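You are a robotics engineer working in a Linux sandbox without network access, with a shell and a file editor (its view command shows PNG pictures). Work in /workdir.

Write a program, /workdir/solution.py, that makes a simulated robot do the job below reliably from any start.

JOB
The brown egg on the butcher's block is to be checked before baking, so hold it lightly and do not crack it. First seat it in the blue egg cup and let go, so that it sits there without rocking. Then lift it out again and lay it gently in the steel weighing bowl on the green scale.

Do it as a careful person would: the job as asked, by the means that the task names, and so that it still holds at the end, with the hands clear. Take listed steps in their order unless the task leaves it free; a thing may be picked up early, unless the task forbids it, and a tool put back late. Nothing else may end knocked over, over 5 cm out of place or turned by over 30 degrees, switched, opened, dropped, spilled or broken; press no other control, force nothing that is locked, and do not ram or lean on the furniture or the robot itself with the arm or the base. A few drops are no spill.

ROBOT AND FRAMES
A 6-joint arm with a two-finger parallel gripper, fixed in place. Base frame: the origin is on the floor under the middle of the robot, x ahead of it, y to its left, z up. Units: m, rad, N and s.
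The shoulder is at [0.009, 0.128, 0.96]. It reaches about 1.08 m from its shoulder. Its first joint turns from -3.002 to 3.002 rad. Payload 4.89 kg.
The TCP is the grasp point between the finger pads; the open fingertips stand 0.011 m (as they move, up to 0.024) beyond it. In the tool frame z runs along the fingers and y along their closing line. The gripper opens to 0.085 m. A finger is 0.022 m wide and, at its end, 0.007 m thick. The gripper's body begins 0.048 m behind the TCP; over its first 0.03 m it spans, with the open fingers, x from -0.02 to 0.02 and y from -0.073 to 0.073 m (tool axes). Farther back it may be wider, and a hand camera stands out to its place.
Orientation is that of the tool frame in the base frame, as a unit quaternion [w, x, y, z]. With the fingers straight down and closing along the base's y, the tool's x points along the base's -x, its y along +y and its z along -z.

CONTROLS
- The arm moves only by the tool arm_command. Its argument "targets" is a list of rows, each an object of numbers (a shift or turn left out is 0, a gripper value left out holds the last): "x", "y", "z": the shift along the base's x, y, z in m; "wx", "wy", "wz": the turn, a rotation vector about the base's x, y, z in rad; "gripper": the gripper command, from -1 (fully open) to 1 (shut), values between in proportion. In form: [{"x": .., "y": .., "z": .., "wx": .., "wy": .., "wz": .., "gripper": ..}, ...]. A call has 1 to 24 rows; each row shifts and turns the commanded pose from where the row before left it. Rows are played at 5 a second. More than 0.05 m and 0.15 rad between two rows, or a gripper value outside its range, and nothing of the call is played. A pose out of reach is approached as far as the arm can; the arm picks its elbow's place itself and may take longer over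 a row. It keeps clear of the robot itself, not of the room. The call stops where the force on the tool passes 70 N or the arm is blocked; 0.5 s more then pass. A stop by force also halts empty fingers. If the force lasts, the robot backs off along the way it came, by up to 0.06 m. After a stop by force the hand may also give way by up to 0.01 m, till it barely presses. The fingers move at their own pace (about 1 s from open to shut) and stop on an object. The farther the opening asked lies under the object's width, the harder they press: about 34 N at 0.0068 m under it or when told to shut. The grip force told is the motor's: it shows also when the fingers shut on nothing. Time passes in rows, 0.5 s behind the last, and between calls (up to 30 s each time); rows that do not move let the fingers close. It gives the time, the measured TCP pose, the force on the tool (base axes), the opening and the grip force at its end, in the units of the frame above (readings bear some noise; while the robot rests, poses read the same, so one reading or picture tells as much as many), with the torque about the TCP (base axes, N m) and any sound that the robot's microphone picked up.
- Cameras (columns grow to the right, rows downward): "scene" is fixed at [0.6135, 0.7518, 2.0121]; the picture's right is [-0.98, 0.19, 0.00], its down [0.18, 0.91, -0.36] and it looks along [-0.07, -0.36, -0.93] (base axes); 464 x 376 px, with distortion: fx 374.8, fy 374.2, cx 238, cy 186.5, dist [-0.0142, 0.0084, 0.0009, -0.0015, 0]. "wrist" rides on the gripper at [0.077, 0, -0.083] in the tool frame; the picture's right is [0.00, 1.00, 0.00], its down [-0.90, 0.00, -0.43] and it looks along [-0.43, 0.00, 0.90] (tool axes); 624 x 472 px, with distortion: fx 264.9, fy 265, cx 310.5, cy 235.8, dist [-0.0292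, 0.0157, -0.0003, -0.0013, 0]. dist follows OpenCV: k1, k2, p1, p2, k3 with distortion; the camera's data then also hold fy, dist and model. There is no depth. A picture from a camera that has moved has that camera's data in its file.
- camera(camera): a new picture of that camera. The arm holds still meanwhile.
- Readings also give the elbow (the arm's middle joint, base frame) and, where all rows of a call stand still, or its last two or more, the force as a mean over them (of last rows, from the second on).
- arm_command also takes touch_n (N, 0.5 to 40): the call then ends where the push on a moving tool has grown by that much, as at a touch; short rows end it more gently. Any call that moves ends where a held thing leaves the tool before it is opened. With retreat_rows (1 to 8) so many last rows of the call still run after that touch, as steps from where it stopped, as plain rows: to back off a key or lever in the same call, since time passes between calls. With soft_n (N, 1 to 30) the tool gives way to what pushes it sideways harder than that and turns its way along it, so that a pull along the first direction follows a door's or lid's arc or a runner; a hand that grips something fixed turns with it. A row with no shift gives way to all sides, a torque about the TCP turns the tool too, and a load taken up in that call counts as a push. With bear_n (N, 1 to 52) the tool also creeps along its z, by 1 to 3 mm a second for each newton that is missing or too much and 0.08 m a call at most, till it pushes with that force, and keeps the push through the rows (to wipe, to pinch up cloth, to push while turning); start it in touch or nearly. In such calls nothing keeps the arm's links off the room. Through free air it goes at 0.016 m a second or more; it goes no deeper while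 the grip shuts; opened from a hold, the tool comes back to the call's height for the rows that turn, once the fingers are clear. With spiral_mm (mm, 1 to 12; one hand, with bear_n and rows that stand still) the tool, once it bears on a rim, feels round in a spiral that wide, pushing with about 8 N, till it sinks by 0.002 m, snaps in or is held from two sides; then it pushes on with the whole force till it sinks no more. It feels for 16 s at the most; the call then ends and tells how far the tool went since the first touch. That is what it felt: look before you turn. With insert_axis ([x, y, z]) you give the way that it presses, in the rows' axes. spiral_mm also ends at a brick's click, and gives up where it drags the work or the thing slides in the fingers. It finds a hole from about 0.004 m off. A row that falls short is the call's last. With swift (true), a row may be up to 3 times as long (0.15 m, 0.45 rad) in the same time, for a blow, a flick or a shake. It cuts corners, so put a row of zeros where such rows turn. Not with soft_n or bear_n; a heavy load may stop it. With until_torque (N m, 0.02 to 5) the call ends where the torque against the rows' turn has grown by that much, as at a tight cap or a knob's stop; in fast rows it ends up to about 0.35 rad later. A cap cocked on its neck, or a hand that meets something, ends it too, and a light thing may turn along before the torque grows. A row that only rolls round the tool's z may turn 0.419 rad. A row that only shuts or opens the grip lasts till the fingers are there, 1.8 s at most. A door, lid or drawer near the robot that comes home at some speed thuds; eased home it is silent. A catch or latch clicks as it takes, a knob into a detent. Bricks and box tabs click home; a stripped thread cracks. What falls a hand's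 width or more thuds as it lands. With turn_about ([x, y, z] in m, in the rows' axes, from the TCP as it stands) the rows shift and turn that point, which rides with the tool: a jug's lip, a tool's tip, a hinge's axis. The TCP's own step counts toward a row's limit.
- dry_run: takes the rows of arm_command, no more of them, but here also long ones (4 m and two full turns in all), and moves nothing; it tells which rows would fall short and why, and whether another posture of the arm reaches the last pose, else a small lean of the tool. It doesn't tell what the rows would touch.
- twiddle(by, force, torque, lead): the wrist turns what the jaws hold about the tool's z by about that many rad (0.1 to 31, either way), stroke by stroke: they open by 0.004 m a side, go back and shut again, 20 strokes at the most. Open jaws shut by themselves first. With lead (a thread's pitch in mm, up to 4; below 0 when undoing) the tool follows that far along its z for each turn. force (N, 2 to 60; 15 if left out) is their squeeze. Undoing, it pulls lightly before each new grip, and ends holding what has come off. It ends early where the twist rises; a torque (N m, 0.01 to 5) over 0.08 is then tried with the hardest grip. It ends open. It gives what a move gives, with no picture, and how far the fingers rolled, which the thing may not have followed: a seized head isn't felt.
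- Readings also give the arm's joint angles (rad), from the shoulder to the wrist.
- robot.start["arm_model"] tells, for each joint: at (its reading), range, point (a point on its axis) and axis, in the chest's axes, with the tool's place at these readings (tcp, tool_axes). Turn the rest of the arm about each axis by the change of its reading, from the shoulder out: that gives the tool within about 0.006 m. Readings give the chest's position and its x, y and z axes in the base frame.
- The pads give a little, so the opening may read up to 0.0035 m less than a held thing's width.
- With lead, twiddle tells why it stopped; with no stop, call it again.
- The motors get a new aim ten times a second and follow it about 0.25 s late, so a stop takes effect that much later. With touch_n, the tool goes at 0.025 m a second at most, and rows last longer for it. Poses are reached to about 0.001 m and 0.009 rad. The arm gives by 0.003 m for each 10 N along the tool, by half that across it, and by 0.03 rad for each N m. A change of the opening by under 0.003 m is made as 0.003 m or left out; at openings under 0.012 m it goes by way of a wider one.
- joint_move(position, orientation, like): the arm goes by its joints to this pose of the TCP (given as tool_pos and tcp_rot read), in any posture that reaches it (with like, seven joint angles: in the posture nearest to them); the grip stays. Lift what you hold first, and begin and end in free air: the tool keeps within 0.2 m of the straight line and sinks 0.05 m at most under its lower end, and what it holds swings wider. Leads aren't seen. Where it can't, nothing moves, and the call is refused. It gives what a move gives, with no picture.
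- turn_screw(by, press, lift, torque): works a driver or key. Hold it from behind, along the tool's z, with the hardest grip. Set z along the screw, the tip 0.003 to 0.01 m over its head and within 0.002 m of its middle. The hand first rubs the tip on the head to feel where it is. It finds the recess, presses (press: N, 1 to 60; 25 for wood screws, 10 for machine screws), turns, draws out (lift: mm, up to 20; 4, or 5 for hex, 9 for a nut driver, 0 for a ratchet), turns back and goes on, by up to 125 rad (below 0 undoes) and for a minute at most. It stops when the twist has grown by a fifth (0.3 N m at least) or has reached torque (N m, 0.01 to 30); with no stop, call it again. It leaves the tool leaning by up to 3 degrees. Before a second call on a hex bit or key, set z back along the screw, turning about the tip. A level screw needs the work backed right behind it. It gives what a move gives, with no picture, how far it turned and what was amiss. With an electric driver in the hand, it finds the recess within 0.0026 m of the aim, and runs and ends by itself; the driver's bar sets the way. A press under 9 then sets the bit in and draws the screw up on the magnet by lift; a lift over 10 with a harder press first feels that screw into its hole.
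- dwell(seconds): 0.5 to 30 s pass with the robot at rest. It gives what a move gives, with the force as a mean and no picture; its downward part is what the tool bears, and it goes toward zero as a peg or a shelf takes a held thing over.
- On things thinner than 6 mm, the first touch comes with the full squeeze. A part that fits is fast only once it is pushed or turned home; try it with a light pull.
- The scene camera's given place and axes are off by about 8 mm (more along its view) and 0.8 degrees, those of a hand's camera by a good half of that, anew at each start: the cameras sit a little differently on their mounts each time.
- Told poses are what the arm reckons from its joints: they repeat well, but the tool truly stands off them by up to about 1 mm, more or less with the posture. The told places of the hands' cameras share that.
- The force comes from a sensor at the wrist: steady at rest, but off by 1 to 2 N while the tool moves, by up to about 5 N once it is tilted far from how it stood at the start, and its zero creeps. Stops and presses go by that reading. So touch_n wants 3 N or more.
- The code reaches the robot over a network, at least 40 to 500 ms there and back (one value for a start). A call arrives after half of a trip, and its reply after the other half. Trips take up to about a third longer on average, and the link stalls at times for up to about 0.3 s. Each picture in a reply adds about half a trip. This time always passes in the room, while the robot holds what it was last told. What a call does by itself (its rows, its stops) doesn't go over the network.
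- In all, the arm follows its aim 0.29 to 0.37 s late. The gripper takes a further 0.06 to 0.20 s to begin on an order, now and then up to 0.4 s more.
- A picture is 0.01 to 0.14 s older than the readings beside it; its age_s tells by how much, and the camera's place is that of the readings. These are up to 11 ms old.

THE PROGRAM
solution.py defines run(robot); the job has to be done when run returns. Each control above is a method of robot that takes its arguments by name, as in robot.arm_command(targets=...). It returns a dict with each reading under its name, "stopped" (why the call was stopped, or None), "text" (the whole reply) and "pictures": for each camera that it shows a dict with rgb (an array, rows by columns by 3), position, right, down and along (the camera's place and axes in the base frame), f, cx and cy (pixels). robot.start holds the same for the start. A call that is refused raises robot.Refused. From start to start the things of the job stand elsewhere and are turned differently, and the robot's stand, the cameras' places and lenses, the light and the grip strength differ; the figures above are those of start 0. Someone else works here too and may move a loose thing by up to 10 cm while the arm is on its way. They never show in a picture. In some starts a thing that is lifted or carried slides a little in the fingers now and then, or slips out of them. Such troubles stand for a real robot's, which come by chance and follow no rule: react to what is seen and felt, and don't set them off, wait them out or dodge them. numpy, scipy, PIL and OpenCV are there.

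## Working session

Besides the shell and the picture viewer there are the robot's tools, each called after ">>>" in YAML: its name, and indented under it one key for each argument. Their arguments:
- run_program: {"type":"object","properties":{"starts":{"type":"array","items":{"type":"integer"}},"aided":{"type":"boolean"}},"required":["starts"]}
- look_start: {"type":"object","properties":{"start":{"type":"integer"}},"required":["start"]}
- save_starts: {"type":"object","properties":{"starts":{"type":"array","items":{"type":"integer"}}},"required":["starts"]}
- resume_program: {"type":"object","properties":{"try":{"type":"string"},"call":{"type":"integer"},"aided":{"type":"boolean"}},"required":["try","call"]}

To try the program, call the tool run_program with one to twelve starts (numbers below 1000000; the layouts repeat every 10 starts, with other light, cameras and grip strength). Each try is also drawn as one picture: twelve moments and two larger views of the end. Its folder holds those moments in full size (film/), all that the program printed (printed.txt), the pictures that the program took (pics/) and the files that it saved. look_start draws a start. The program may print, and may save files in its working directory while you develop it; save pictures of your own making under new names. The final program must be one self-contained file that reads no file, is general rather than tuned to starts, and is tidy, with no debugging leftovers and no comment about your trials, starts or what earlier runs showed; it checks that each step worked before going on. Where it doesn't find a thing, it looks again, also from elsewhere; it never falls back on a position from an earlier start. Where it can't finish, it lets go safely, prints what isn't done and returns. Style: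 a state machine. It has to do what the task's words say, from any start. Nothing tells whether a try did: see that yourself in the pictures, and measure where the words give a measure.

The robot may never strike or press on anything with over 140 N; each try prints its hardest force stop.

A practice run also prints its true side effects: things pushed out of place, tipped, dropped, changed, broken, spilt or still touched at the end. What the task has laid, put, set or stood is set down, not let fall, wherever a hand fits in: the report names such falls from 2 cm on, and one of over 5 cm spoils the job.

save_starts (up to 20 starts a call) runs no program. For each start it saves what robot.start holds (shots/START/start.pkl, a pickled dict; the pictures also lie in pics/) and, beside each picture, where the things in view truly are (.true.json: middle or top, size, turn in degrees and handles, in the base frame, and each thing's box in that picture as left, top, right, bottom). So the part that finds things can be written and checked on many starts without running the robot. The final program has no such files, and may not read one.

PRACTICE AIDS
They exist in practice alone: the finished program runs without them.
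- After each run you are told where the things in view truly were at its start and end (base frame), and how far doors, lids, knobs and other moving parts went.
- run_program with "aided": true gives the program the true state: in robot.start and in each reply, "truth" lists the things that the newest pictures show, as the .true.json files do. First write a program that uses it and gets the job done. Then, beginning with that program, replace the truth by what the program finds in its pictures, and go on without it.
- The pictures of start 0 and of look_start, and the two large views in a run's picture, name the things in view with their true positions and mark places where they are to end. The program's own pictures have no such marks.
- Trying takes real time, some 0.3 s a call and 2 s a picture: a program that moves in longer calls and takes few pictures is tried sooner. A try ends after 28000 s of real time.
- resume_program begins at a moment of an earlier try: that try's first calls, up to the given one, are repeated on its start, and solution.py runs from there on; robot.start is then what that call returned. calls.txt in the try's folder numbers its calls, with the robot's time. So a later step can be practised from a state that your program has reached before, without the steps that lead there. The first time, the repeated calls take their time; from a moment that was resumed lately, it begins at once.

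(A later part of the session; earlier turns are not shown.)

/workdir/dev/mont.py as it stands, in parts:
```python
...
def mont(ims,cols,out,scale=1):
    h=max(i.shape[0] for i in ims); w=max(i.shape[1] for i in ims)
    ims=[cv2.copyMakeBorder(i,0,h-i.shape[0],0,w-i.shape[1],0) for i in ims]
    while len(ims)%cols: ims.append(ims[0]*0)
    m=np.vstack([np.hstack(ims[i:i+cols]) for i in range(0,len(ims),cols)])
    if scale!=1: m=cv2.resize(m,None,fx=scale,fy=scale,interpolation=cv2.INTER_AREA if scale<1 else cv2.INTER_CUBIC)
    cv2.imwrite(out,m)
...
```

```bash
cd /workdir; ls; ls dev runs; cat dev/motion.py; cat dev/exp7.py
```

```text
dev
pics
runs
shots
solution.py
start0
v
dev:
exp1.py
exp2.py
exp3.py
exp4.py
exp5.py
exp6.py
exp7.py
inhand.py
lib0.py
mont.py
motion.py
pr.sh
showlog.py

runs:
002_start1
003_start0
003_start1
003_start2
003_start3
003_start4
003_start6
004_start2
004_start3
004_start4
005_start20
005_start25
005_start26
006_start21
006_start22
006_start23
006_start24
006_start27
006_start28
006_start29
006_start30
006_start35
006_start36
007_start27
008_start27
009_start25
009_start26
009_start27
009_start41
009_start42
009_start43
009_start44
009_start47
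import pickle, sys
from collections import namedtuple
import numpy as np, cv2
from scipy.spatial.transform import Rotation

UP = np.array([0.0, 0.0, 1.0])
rad = np.radians
def unit(v): return v / np.linalg.norm(v, axis=-1, keepdims=True)
def level(a): return np.array([np.cos(a), np.sin(a), 0.0])
def wrap(a): return (a + np.pi) % (2 * np.pi) - np.pi

class Pose(namedtuple('Pose', 'position heading tilt')):
    @property
    def axes(self):
        ahead = level(self.heading)
        x = ahead * np.cos(self.tilt) + UP * np.sin(self.tilt)
        z = ahead * np.sin(self.tilt) - UP * np.cos(self.tilt)
        return np.column_stack([x, np.cross(z, x), z])
    def shifted(self, s): return self._replace(position=self.position + s)

class Arm:
    def __init__(self, robot):
        self.robot=robot; self.last=robot.start; self.log=[('start','all',robot.start)]
        self.base=np.array([0.06,0,0.96])
    def bearing(self,p): return np.arctan2(p[1]-self.base[1],p[0]-self.base[0])
    @property
    def axes(self):
        w,x,y,z=self.last['tcp_rot']; return Rotation.from_quat([x,y,z,w]).as_matrix()
    @property
    def pose(self):
        A=self.axes; h=np.arctan2(A[0,1],-A[1,1])+np.pi
        h=np.arctan2(*np.cross(A[:,1],-UP)[1::-1])
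        return Pose(np.array(self.last['tool_pos']),h,np.arctan2(A[2,0],-A[2,2]))
    def unwound(self,p):
        b=self.bearing(p.position)-0.2
        return b+(p.heading-b)%(2*np.pi)
    def go(self,goal,step=0.035,turn=0.12,**k):
        a=self.pose; h0=self.unwound(a); h1=self.unwound(goal)
        n=max(1,int(np.ceil(max(np.linalg.norm(goal.position-a.position)/step,np.hypot(h1-h0,goal.tilt-a.tilt)/turn))))
        rows=[]; p,A=a.position,self.axes
        for s in np.arange(1,n+1)/n:
            q=Pose(a.position+s*(goal.position-a.position),h0+s*(h1-h0),a.tilt+s*(goal.tilt-a.tilt))
            rows.append(dict(zip(['x','y','z','wx','wy','wz'],map(float,np.r_[q.position-p,Rotation.from_matrix(q.axes@A.T).as_rotvec()]))))
            p,A=q.position,q.axes
        if not k: rows.append({})
        for i in range(0,len(rows),24):
            self.last=self.robot.arm_command(targets=rows[i:i+24],**k)
            if self.last['stopped']: break
    def grip(self,w,rows=1):
        self.last=self.robot.arm_command(targets=[{'gripper':float(1-2*w/0.085)}]+[{}]*rows)
    def show(s,tag):
        l=s.last
        print(tag,'t',l['time'],l['tool_pos'],'F',l['wrist_force'],'gap',l['finger_gap'],'gf',l['gripper_force'],(l['stopped'] or '')[:40])
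    def pic(s,tag,cam='wrist'):
        r=s.robot.camera(camera=cam)
        s.log.append((tag,cam,r))
        return r

def run(robot):
    sys.stdout=open('out.txt','w',buffering=1)
    a=Arm(robot)
    try: job(robot,a)
    finally: pickle.dump(a.log,open('log.pkl','wb'))

def job(robot,a):
    S={}
    def upd(truth):
        for t in truth:
            if t['name']=='egg': S['egg']=np.array(t['centre']); S['tilt']=t['tilt']
            if t['name']=='scale bowl': S['bowl']=np.array(t['top'])
        cups=[np.array(t['centre']) for t in truth if t['name']=='egg cup' and t['yaw']!=90.0]
        if cups:
            c=cups[0] if 'cup' not in S else min(cups,key=lambda c:np.linalg.norm(c-S['cup']))
            if 'cup' not in S or np.linalg.norm(c-S['cup'])<0.105: S['cup']=c
    upd(robot.start['truth'])
    def tr(tag,cam='wrist'):
        r=a.pic(tag,cam); upd(r['truth']); r['read']={k:v for k,v in a.last.items() if k!='pictures'}
        l=a.last
        print(tag,'t',l['time'],l['tool_pos'],'gap',l['finger_gap'],'gf',l['gripper_force'],'| egg',S['egg'],S['tilt'],'cup',S['cup'][:2],'in',(a.axes.T@(S['egg']-l['tool_pos'])*1000).round(0))
    def cam_at(point,dist,heading,tilt):
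        A=Pose(point,heading,tilt).axes
        along=A@[-0.43,0,0.903]
        return Pose(point-along*dist-A@[0.077,0,-0.083],heading,tilt)
    def stance(point,heading,tilt,below=0.008):
        A=Pose(point,heading,tilt).axes
        side=np.sign(tilt)*min(0.004,abs(tilt)*0.008)
        d=(below-(0.011-abs(side))*abs(np.sin(tilt)))/np.cos(tilt)
        return Pose(point-A[:,2]*(0.022-d)+A[:,0]*side*1,heading,tilt)
    def carry(goal,n,**k):
        p=a.pose; h0=a.unwound(p); h1=a.unwound(goal)
        for s in np.arange(1,n+1)/n:
            a.go(Pose(p.position+s*(goal.position-p.position),h0+s*(h1-h0),p.tilt+s*(goal.tilt-p.tilt)),**k)
            upd(a.last['truth']); l=a.last
            print('  c',l['time'],l['tool_pos'],l['finger_gap'],l['gripper_force'],S['tilt'],'in',(a.axes.T@(S['egg']-l['tool_pos'])*1000).round(0),(l['stopped'] or '')[:100])
    def exact(p,**k): a.go(p,**k); a.go(p)
    mid=(S['cup']+S['egg'])/2; mid[2]=0.92
    b=a.bearing(mid); r=min(np.linalg.norm(mid[:2]-a.base[:2]),0.68); hub=a.base+level(b)*r; hub[2]=0.92
    a.go(Pose(hub-level(b)*0.02+UP*0.36,b+np.pi,rad(0))); tr('s0')
    a.go(Pose(hub+level(b-1.57)*0.08+UP*0.36,b+rad(100),rad(20))); tr('s1')
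    a.go(Pose(hub-level(b)*0.06+UP*0.36,b+rad(15),rad(35))); tr('s2')
    bowl=S['bowl']; bb=a.bearing(bowl)
    a.go(Pose(bowl-level(bb)*0.24+level(bb-1.57)*0.12+UP*0.2,bb+rad(35),rad(45))); tr('b0')
    a.go(Pose(bowl-level(bb)*0.16+UP*0.2,bb+rad(12),rad(40))); tr('b1')
    a.go(Pose(hub-level(b)*0.06+UP*0.36,b+rad(15),rad(35)))
    a.go(cam_at(S['cup'],0.27,a.bearing(S['cup'])+rad(15),rad(42))); tr('c0')
    a.go(cam_at(S['egg'],0.25,a.bearing(S['egg'])+rad(15),rad(45))); tr('e0')
    far=max(np.linalg.norm(S[k][:2]-a.base[:2]) for k in('egg','cup'))
    tilt=rad(32 if far>0.95 else 15 if far>0.85 else 0)
    a.grip(0.062)
    for i in range(3):
        e=S['egg'].copy()
        g=stance(e-UP*0.003,a.bearing(e)+rad(12),tilt)
        a.go(g.shifted(UP*0.055)); tr('e1')
        if np.linalg.norm(e-S['egg'])<0.003: break
    exact(g,step=0.015); tr('e2')
    a.grip(0.048,0); a.grip(0.039,2); tr('e3')
    a.go(g.shifted(UP*0.05),step=0.01); tr('h0')
    for i in range(3):
        c=S['cup'].copy(); c[2]=0.980
        p=stance(c-UP*0.003,a.bearing(c)+rad(12),tilt)
        carry(p.shifted(UP*0.035-level(p.heading)*0.06),2,step=0.025); tr('h1')
        if np.linalg.norm(c[:2]-S['cup'][:2])<0.003: break
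    exact(p.shifted(UP*0.025),step=0.02); tr('h2')
    a.go(p.shifted(UP*0.006),step=0.008)
    a.go(p.shifted(-UP*0.004),step=0.001,touch_n=3); a.show('seat'); tr('h3')
    a.grip(0.049,1); a.grip(0.062,1)
    a.go(a.pose.shifted(UP*0.055),step=0.012); tr('k0')
    c=S['cup'].copy(); b=a.bearing(c); d=np.linalg.norm(c[:2]-a.base[:2]); r=min(d,0.68); hub=a.base+level(b)*r; hub[2]=1.12
    h2=b+np.pi if d>0.76 else b+rad(12)
    if d>0.76: a.go(a.pose._replace(position=hub)); a.go(Pose(hub,h2,-rad(15)))
    g=stance(np.r_[S['egg'][:2],0.977],h2,-rad(15))
    a.go(g.shifted(UP*0.055)); tr('k1')
    a.go(g.shifted(UP*0.008),step=0.015);a.go(g,step=0.002,touch_n=3); a.show('down'); tr('k2'); tr('k2s','scene')
    a.grip(0.048,0); a.grip(0.039,2); tr('k3')
    a.go(g.shifted(UP*0.05),step=0.01); tr('k4')
    hub[2]=1.15
    carry(a.pose._replace(position=hub.copy()),2,step=0.025); hub[2]=1.29
    carry(Pose(hub,b+rad(15),rad(40)),3,step=0.025)
    p=Pose(0,bb+rad(12),rad(40)); p=p._replace(position=bowl+UP*0.023+level(p.heading)*0.014-p.axes[:,2]*0.012)
    carry(p.shifted(UP*0.12-level(bb)*0.07),3,step=0.025); tr('w0')
    a.go(p.shifted(UP*0.015),step=0.015); tr('w1')
    a.go(p.shifted(-UP*0.01),step=0.0015,touch_n=3); a.show('lay'); tr('w2');  tr('w2s','scene')
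    a.grip(0.046,4); a.grip(0.062,1)
    a.go(p.shifted(UP*0.11-level(bb)*0.04),step=0.015); tr('w3')
    robot.dwell(seconds=3); tr('w4'); print('offset',S['egg']-bowl)
```

```bash
cd /workdir; cat runs/009_start25/out.txt | cut -c1-220; echo; cat runs/009_start26/out.txt | cut -c1-220; cat dev/showlog.py dev/mont.py dev/inhand.py
```

```text
s0 t 3.8 [0.7017, 0.1535, 1.2803] gap 0.0853 gf 0.1 | egg [0.88  0.326 0.948] 0 cup [0.971 0.086] in [-214.  127.  332.]
s1 t 6.7 [0.7162, 0.122, 1.2784] gap 0.0853 gf 0.0 | egg [0.88  0.326 0.948] 0 cup [0.971 0.086] in [-128.  248.  316.]
s2 t 12.6 [0.6613, 0.1446, 1.2813] gap 0.0853 gf 0.1 | egg [0.88  0.326 0.948] 0 cup [0.971 0.086] in [ 36. -58. 433.]
b0 t 16.4 [0.4497, 0.3972, 1.3402] gap 0.0853 gf 0.0 | egg [0.88  0.326 0.948] 0 cup [0.971 0.086] in [-344.  425.  214.]
b1 t 19.2 [0.3904, 0.5294, 1.3397] gap 0.0853 gf 0.0 | egg [0.88  0.326 0.948] 0 cup [0.971 0.086] in [-272.  530.  283.]
c0 t 26.8 [0.897, 0.0586, 1.0895] gap 0.0853 gf 0.1 | egg [0.88  0.326 0.948] 0 cup [0.971 0.086] in [ -38. -256.  157.]
e0 t 30.0 [0.8166, 0.2789, 1.0711] gap 0.0853 gf 0.1 | egg [0.88  0.326 0.948] 0 cup [0.971 0.086] in [-31.  -1. 143.]
e1 t 34.6 [0.8779, 0.3247, 1.0159] gap 0.0624 gf 0.0 | egg [0.88  0.326 0.948] 0 cup [0.971 0.086] in [-15.   0.  66.]
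e2 t 38.6 [0.8784, 0.3248, 0.9612] gap 0.0624 gf 0.0 | egg [0.88  0.326 0.948] 0 cup [0.971 0.086] in [-1. -0. 13.]
e3 t 43.2 [0.8783, 0.3249, 0.9613] gap 0.0429 gf 17.2 | egg [0.88  0.326 0.948] 0 cup [0.971 0.086] in [-1.  0. 13.]
h0 t 46.0 [0.8785, 0.3249, 1.0106] gap 0.0429 gf 16.9 | egg [0.88  0.326 0.998] 0 cup [0.971 0.086] in [-1. -0. 13.]
  c 49.0 [0.8954, 0.1965, 1.02] 0.0429 16.1 2 in [-2.  0. 12.] 
  c 51.4 [0.9118, 0.0673, 1.0276] 0.0429 16.2 2 in [-2. -0. 12.] 
h1 t 51.4 [0.9118, 0.0673, 1.0276] gap 0.0429 gf 16.2 | egg [0.913 0.068 1.016] 2 cup [0.971 0.086] in [-2. -0. 12.]
h2 t 55.4 [0.9686, 0.0845, 1.0191] gap 0.0429 gf 15.5 | egg [0.97  0.085 1.007] 2 cup [0.971 0.086] in [-2. -0. 12.]
seat t 60.7 [0.9695, 0.0856, 0.9914] F [0.3, 0.5, 0.1] gap 0.0429 gf 16.5 stopped in row 10: the force on the tool
h3 t 60.7 [0.9695, 0.0856, 0.9914] gap 0.0429 gf 16.5 | egg [0.971 0.086 0.979] 2 cup [0.971 0.086] in [-2.  0. 12.]
k0 t 67.0 [0.9694, 0.0857, 1.0459] gap 0.0619 gf 0.0 | egg [0.971 0.086 0.979] 4 cup [0.971 0.086] in [-16.   0.  65.]
k1 t 80.0 [0.9685, 0.0854, 1.0478] gap 0.0619 gf 0.1 | egg [0.971 0.086 0.979] 4 cup [0.971 0.086] in [15.  0. 67.]
down t 84.6 [0.969, 0.0854, 0.9934] F [-1.0, 0.3, -0.3] gap 0.0619 gf 0.1 
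k2 t 84.6 [0.969, 0.0854, 0.9934] gap 0.0619 gf 0.1 | egg [0.971 0.086 0.979] 4 cup [0.971 0.086] in [ 2.  0. 14.]
k2s t 84.6 [0.969, 0.0854, 0.9934] gap 0.0619 gf 0.1 | egg [0.971 0.086 0.979] 4 cup [0.971 0.086] in [ 2.  0. 14.]
k3 t 89.0 [0.9689, 0.0853, 0.9933] gap 0.0421 gf 19.1 | egg [0.971 0.086 0.979] 4 cup [0.971 0.086] in [ 2.  0. 14.]
k4 t 91.9 [0.969, 0.0859, 1.0432] gap 0.0421 gf 19.3 | egg [0.971 0.086 1.029] 4 cup [0.971 0.086] in [ 2. -0. 14.]
  c 94.9 [0.8533, 0.0755, 1.0965] 0.0411 17.6 1 in [ 3. -1. 16.] 
  c 97.3 [0.7367, 0.0641, 1.1502] 0.0411 15.8 3 in [ 4. -0. 20.] 
  c 100.3 [0.7367, 0.0642, 1.1966] 0.0411 16.6 19 in [ 4. -0. 20.] 
  c 103.3 [0.7372, 0.064, 1.2437] 0.0411 16.2 37 in [ 3.  0. 19.] 
  c 106.3 [0.7368, 0.064, 1.2898] 0.0411 16.4 55 in [ 4. -1. 20.] 
  c 109.3 [0.638, 0.2467, 1.2902] 0.0411 15.9 55 in [ 3. -0. 20.] 
  c 112.2 [0.5387, 0.4296, 1.2908] 0.0408 16.3 54 in [ 5. -0. 22.] 
  c 115.2 [0.4397, 0.6112, 1.293] 0.04 27.9 52 in [ 4.  0. 23.] 
w0 t 115.2 [0.4397, 0.6112, 1.293] gap 0.04 gf 27.9 | egg [0.446 0.628 1.277] 52 cup [0.971 0.086] in [ 4.  0. 24.]
w1 t 118.8 [0.4775, 0.6706, 1.187] gap 0.04 gf 27.7 | egg [0.484 0.688 1.172] 52 cup [0.971 0.086] in [ 5.  0. 23.]
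lay t 121.8 [0.4774, 0.6702, 1.1789] F [1.2, 0.0, 1.6] gap 0.04 gf 28.5 stopped in row 8: the force on the tool 
w2 t 121.8 [0.4774, 0.6702, 1.1789] gap 0.04 gf 28.5 | egg [0.484 0.688 1.164] 53 cup [0.971 0.086] in [ 5.  0. 24.]
w2s t 121.8 [0.4774, 0.6702, 1.1789] gap 0.04 gf 28.5 | egg [0.484 0.688 1.164] 53 cup [0.971 0.086] in [ 5.  0. 24.]
w3 t 129.9 [0.4564, 0.6367, 1.2822] gap 0.0624 gf 0.0 | egg [0.478 0.67  1.159] 98 cup [0.971 0.086] in [-49.   9. 119.]
w4 t 129.9 [0.4564, 0.6367, 1.2822] gap 0.0624 gf 0.0 | egg [0.478 0.67  1.159] 98 cup [0.971 0.086] in [-49.   9. 119.]
offset [0.003 0.005 0.019]

s0 t 3.2 [0.6262, 0.1467, 1.2803] gap 0.0852 gf 0.0 | egg [0.741 0.29  0.948] 0 cup [0.549 0.013] in [-148.  110.  332.]
s1 t 7.1 [0.6646, 0.0736, 1.2798] gap 0.0852 gf 0.3 | egg [0.741 0.29  0.948] 0 cup [0.549 0.013] in [ 44. 160. 368.]
s2 t 11.2 [0.5863, 0.1358, 1.2801] gap 0.0852 gf 0.0 | egg [0.741 0.29  0.948] 0 cup [0.549 0.013] in [-22. -58. 393.]
b0 t 14.7 [0.449, 0.3982, 1.3405] gap 0.0852 gf 0.1 | egg [0.741 0.29  0.948] 0 cup [0.549 0.013] in [-363.  286.  194.]
b1 t 17.2 [0.3912, 0.5295, 1.3394] gap 0.0852 gf 0.0 | egg [0.741 0.29  0.948] 0 cup [0.549 0.013] in [-333.  411.  230.]
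c0 t 23.9 [0.4736, -0.0097, 1.0896] gap 0.0852 gf 0.0 | egg [0.741 0.29  0.948] 0 cup [0.549 0.013] in [ 160. -211.  334.]
e0 t 27.4 [0.6786, 0.2411, 1.07] gap 0.0852 gf 0.1 | egg [0.741 0.29  0.948] 0 cup [0.549 0.013] in [-30.   0. 142.]
e1 t 32.0 [0.7405, 0.2902, 1.0145] gap 0.0624 gf 0.0 | egg [0.741 0.29  0.948] 0 cup [0.549 0.013] in [ 0.  1. 66.]
e2 t 35.6 [0.7411, 0.2902, 0.9592] gap 0.0624 gf 0.0 | egg [0.741 0.29  0.948] 0 cup [0.549 0.013] in [-0.  0. 11.]
e3 t 39.6 [0.741, 0.2902, 0.9592] gap 0.0417 gf 17.2 | egg [0.741 0.29  0.948] 0 cup [0.549 0.013] in [-0.  0. 11.]
h0 t 42.1 [0.7406, 0.2904, 1.0091] gap 0.0417 gf 17.0 | egg [0.741 0.29  0.998] 1 cup [0.549 0.013] in [ 0.  1. 11.]
  c 45.2 [0.6158, 0.1442, 1.0179] 0.0417 16.3 1 in [ 0.  0. 11.] 
  c 47.9 [0.4909, -0.0015, 1.0252] 0.0417 16.3 1 in [-0.  1. 10.] 
h1 t 47.9 [0.4909, -0.0015, 1.0252] gap 0.0417 gf 16.3 | egg [ 0.491 -0.002  1.015] 1 cup [0.549 0.013] in [-0.  1. 10.]
h2 t 51.5 [0.549, 0.0131, 1.0162] gap 0.0417 gf 15.9 | egg [0.549 0.013 1.006] 1 cup [0.549 0.013] in [-0.  0. 10.]
seat t 56.3 [0.5495, 0.013, 0.9903] F [-0.3, 0.0, 0.8] gap 0.0417 gf 16.4 stopped in row 10: the force on the tool
h3 t 56.3 [0.5495, 0.013, 0.9903] gap 0.0417 gf 16.4 | egg [0.549 0.013 0.98 ] 0 cup [0.549 0.012] in [-0. -0. 10.]
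k0 t 62.0 [0.5491, 0.0132, 1.0452] gap 0.0624 gf 0.1 | egg [0.549 0.013 0.98 ] 1 cup [0.549 0.012] in [-0.  0. 65.]
k1 t 64.1 [0.5513, 0.0135, 1.0482] gap 0.0624 gf 0.1 | egg [0.549 0.013 0.98 ] 1 cup [0.549 0.012] in [15. -0. 67.]
down t 68.0 [0.5513, 0.0133, 0.9938] F [-0.4, 0.1, 0.8] gap 0.0621 gf 0.0 
k2 t 68.0 [0.5513, 0.0133, 0.9938] gap 0.0621 gf 0.0 | egg [0.549 0.013 0.98 ] 1 cup [0.549 0.012] in [ 1. -0. 14.]
k2s t 68.0 [0.5513, 0.0133, 0.9938] gap 0.0621 gf 0.0 | egg [0.549 0.013 0.98 ] 1 cup [0.549 0.012] in [ 1. -0. 14.]
k3 t 72.4 [0.5514, 0.0133, 0.9939] gap 0.0417 gf 16.8 | egg [0.549 0.013 0.98 ] 1 cup [0.549 0.012] in [ 1. -0. 14.]
k4 t 74.9 [0.5508, 0.0139, 1.0429] gap 0.0417 gf 16.5 | egg [0.549 0.013 1.028] 1 cup [0.549 0.012] in [ 2.  0. 15.]
  c 77.0 [0.5498, 0.0129, 1.0963] 0.0417 16.4 1 in [ 2.  0. 14.] 
  c 78.7 [0.5491, 0.0117, 1.15] 0.0417 16.6 1 in [ 2.  0. 14.] 
  c 81.0 [0.5493, 0.0118, 1.1973] 0.0411 20.1 20 in [ 2. -1. 16.] 
  c 82.7 [0.5491, 0.0122, 1.2427] 0.0411 19.0 38 in [ 3. -0. 20.] 
  c 84.3 [0.5488, 0.0116, 1.2903] 0.0408 17.5 56 in [ 4. -1. 22.] 
  c 87.2 [0.5125, 0.2113, 1.2907] 0.0408 17.9 55 in [ 4.  0. 22.] 
  c 90.1 [0.4762, 0.4114, 1.2916] 0.0408 17.8 56 in [ 4.  0. 22.] 
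  c 93.0 [0.4404, 0.6116, 1.2922] 0.0408 17.1 55 in [ 4. -0. 23.] 
w0 t 93.0 [0.4404, 0.6116, 1.2922] gap 0.0408 gf 17.1 | egg [0.446 0.628 1.277] 55 cup [0.549 0.012] in [ 4. -0. 23.]
w1 t 96.3 [0.4772, 0.6707, 1.1869] gap 0.0408 gf 17.6 | egg [0.483 0.687 1.172] 56 cup [0.549 0.012] in [ 4. -0. 23.]
lay t 99.3 [0.4775, 0.6696, 1.1781] F [-0.9, -1.0, 1.4] gap 0.0408 gf 17.1 stopped in row 9: the force on the tool 
w2 t 99.3 [0.4775, 0.6696, 1.1781] gap 0.0408 gf 17.1 | egg [0.483 0.686 1.164] 56 cup [0.549 0.012] in [ 4. -1. 22.]
w2s t 99.3 [0.4775, 0.6696, 1.1781] gap 0.0408 gf 17.1 | egg [0.483 0.686 1.164] 56 cup [0.549 0.012] in [ 4. -1. 22.]
w3 t 106.6 [0.4564, 0.6366, 1.2821] gap 0.0624 gf 0.1 | egg [0.476 0.673 1.159] 98 cup [0.549 0.012] in [-48.   6. 120.]
w4 t 106.6 [0.4564, 0.6366, 1.2821] gap 0.0624 gf 0.1 | egg [0.476 0.673 1.159] 98 cup [0.549 0.012] in [-48.   6. 120.]
offset [0.001 0.008 0.019]
import pickle,sys,cv2
from mont import mont
log=pickle.load(open(f'/workdir/runs/{sys.argv[1]}/log.pkl','rb')); ims=[]
for tag,cam,r in log:
    if tag in sys.argv[4:]:
        im=r['pictures'][cam]['rgb'][:,:,::-1].copy(); cv2.putText(im,tag,(5,25),0,1,(0,255,255),2); ims.append(im)
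mont(ims,int(sys.argv[2]),'/workdir/v/m.png',float(sys.argv[3]))
import sys,cv2,numpy as np,os
def mont(ims,cols,out,scale=1):
    h=max(i.shape[0] for i in ims); w=max(i.shape[1] for i in ims)
    ims=[cv2.copyMakeBorder(i,0,h-i.shape[0],0,w-i.shape[1],0) for i in ims]
    while len(ims)%cols: ims.append(ims[0]*0)
    m=np.vstack([np.hstack(ims[i:i+cols]) for i in range(0,len(ims),cols)])
    if scale!=1: m=cv2.resize(m,None,fx=scale,fy=scale,interpolation=cv2.INTER_AREA if scale<1 else cv2.INTER_CUBIC)
    cv2.imwrite(out,m)
if __name__=='__main__':
    cols=int(sys.argv[1]); sc=float(sys.argv[2]); ims=[]
    for f in sys.argv[3:]:
        im=cv2.imread(f); cv2.putText(im,os.path.basename(f)[:-4],(5,22),0,.7,(0,255,255),2); ims.append(im)
    mont(ims,cols,'/workdir/v/m.png',sc)
import sys,re,glob
for f in sorted(glob.glob(f'/workdir/runs/{sys.argv[1]}_start*/out.txt')):
    s=f.split('/')[3][9:]+': '
    for l in open(f):
        w=l.split()
        m=re.search(r"in \[ *(\S+) +(\S+) +(\S+?) *\]",l)
        if w[0] in('e3','h0','h1','h2','h3','k3','k4','w0','w1'):
            s+='%s %d,%d %.0fN %s|'%(w[0],float(m[1]),float(m[3]),float(w[w.index('gf')+1]),w[w.index('gap')+1][3:])
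        if w[0]=='offset': s+=l.strip()
    print(s)
```

```bash
cd /workdir/dev; python3 showlog.py 009_start25 4 0.62 s0 s1 s2 b0 b1 c0 e0 e1 e2 h0 h1 h2 h3 k0 k1 k2 k4 w0 w2 w3
```

```text
(no output)
```

View /workdir/v/m.png

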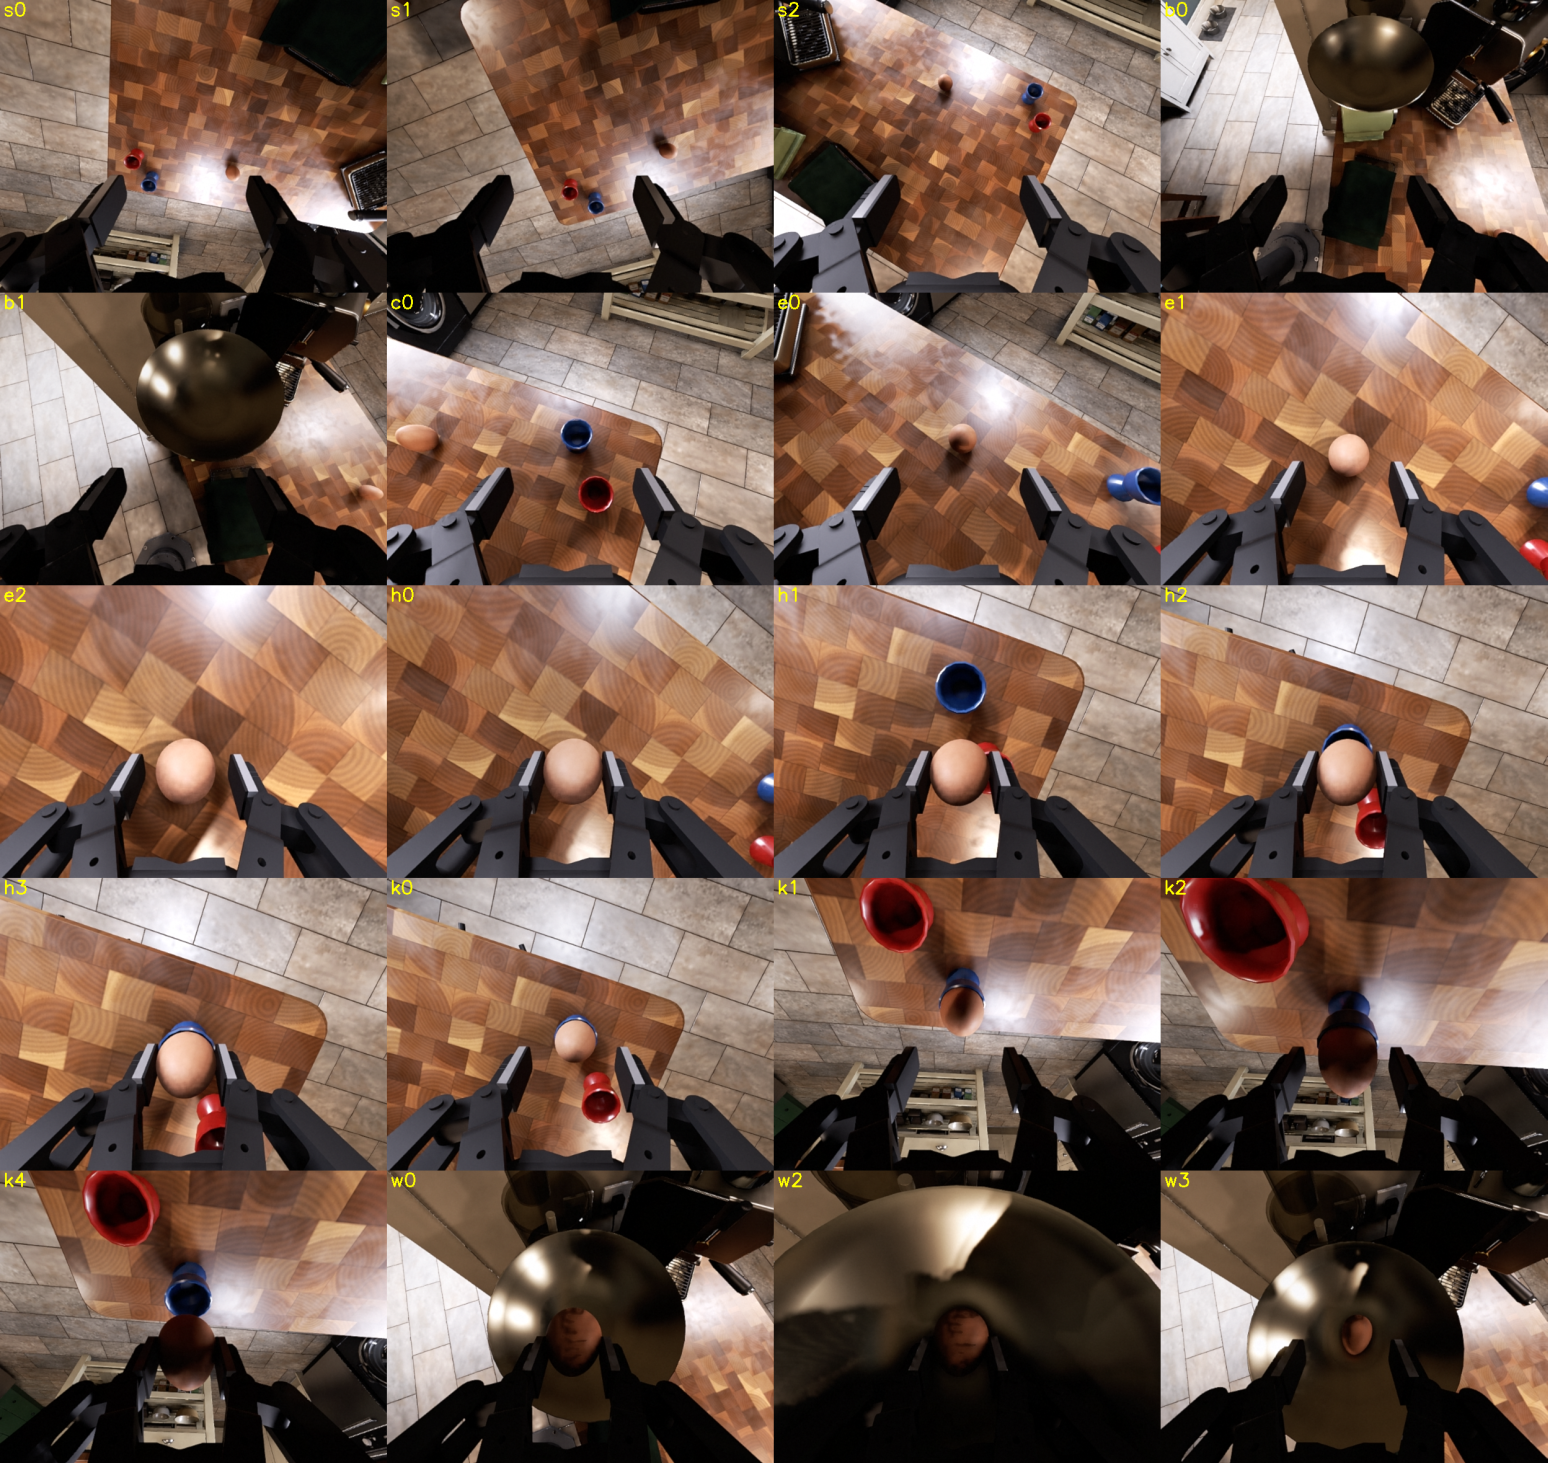

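View /workdir/start0/pics/000_scene.png

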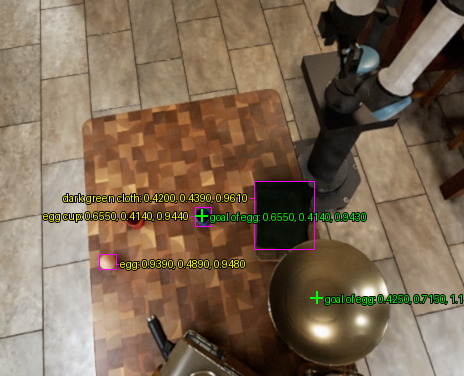

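```bash
cd /workdir/dev; cat > crop.py <<'E'
import pickle,sys,cv2,numpy as np
from mont import mont
ims=[]
for run in sys.argv[1].split(','):
    log=pickle.load(open(f'/workdir/runs/{run}/log.pkl','rb'))
    for tag,cam,r in log:
        if tag in sys.argv[2:]:
            im=r['pictures'][cam]['rgb'][190:390,210:410,::-1].copy()
            im=(255*(im/255.)**0.6).astype(np.uint8)
            cv2.putText(im,tag,(5,15),0,.5,(0,255,255),1); ims.append(im)
mont(ims,len(sys.argv)-2,'/workdir/v/m.png',1.5)
E
python3 crop.py 009_start25,009_start26,009_start41,009_start42 k4 w0 w1 w2 w4; cat ../runs/009_start25/printed.txt | head -20; ls ../runs/009_start25
```

```text
calls.txt
film
film.png
log.pkl
out.txt
pics
printed.txt
solution.py
```

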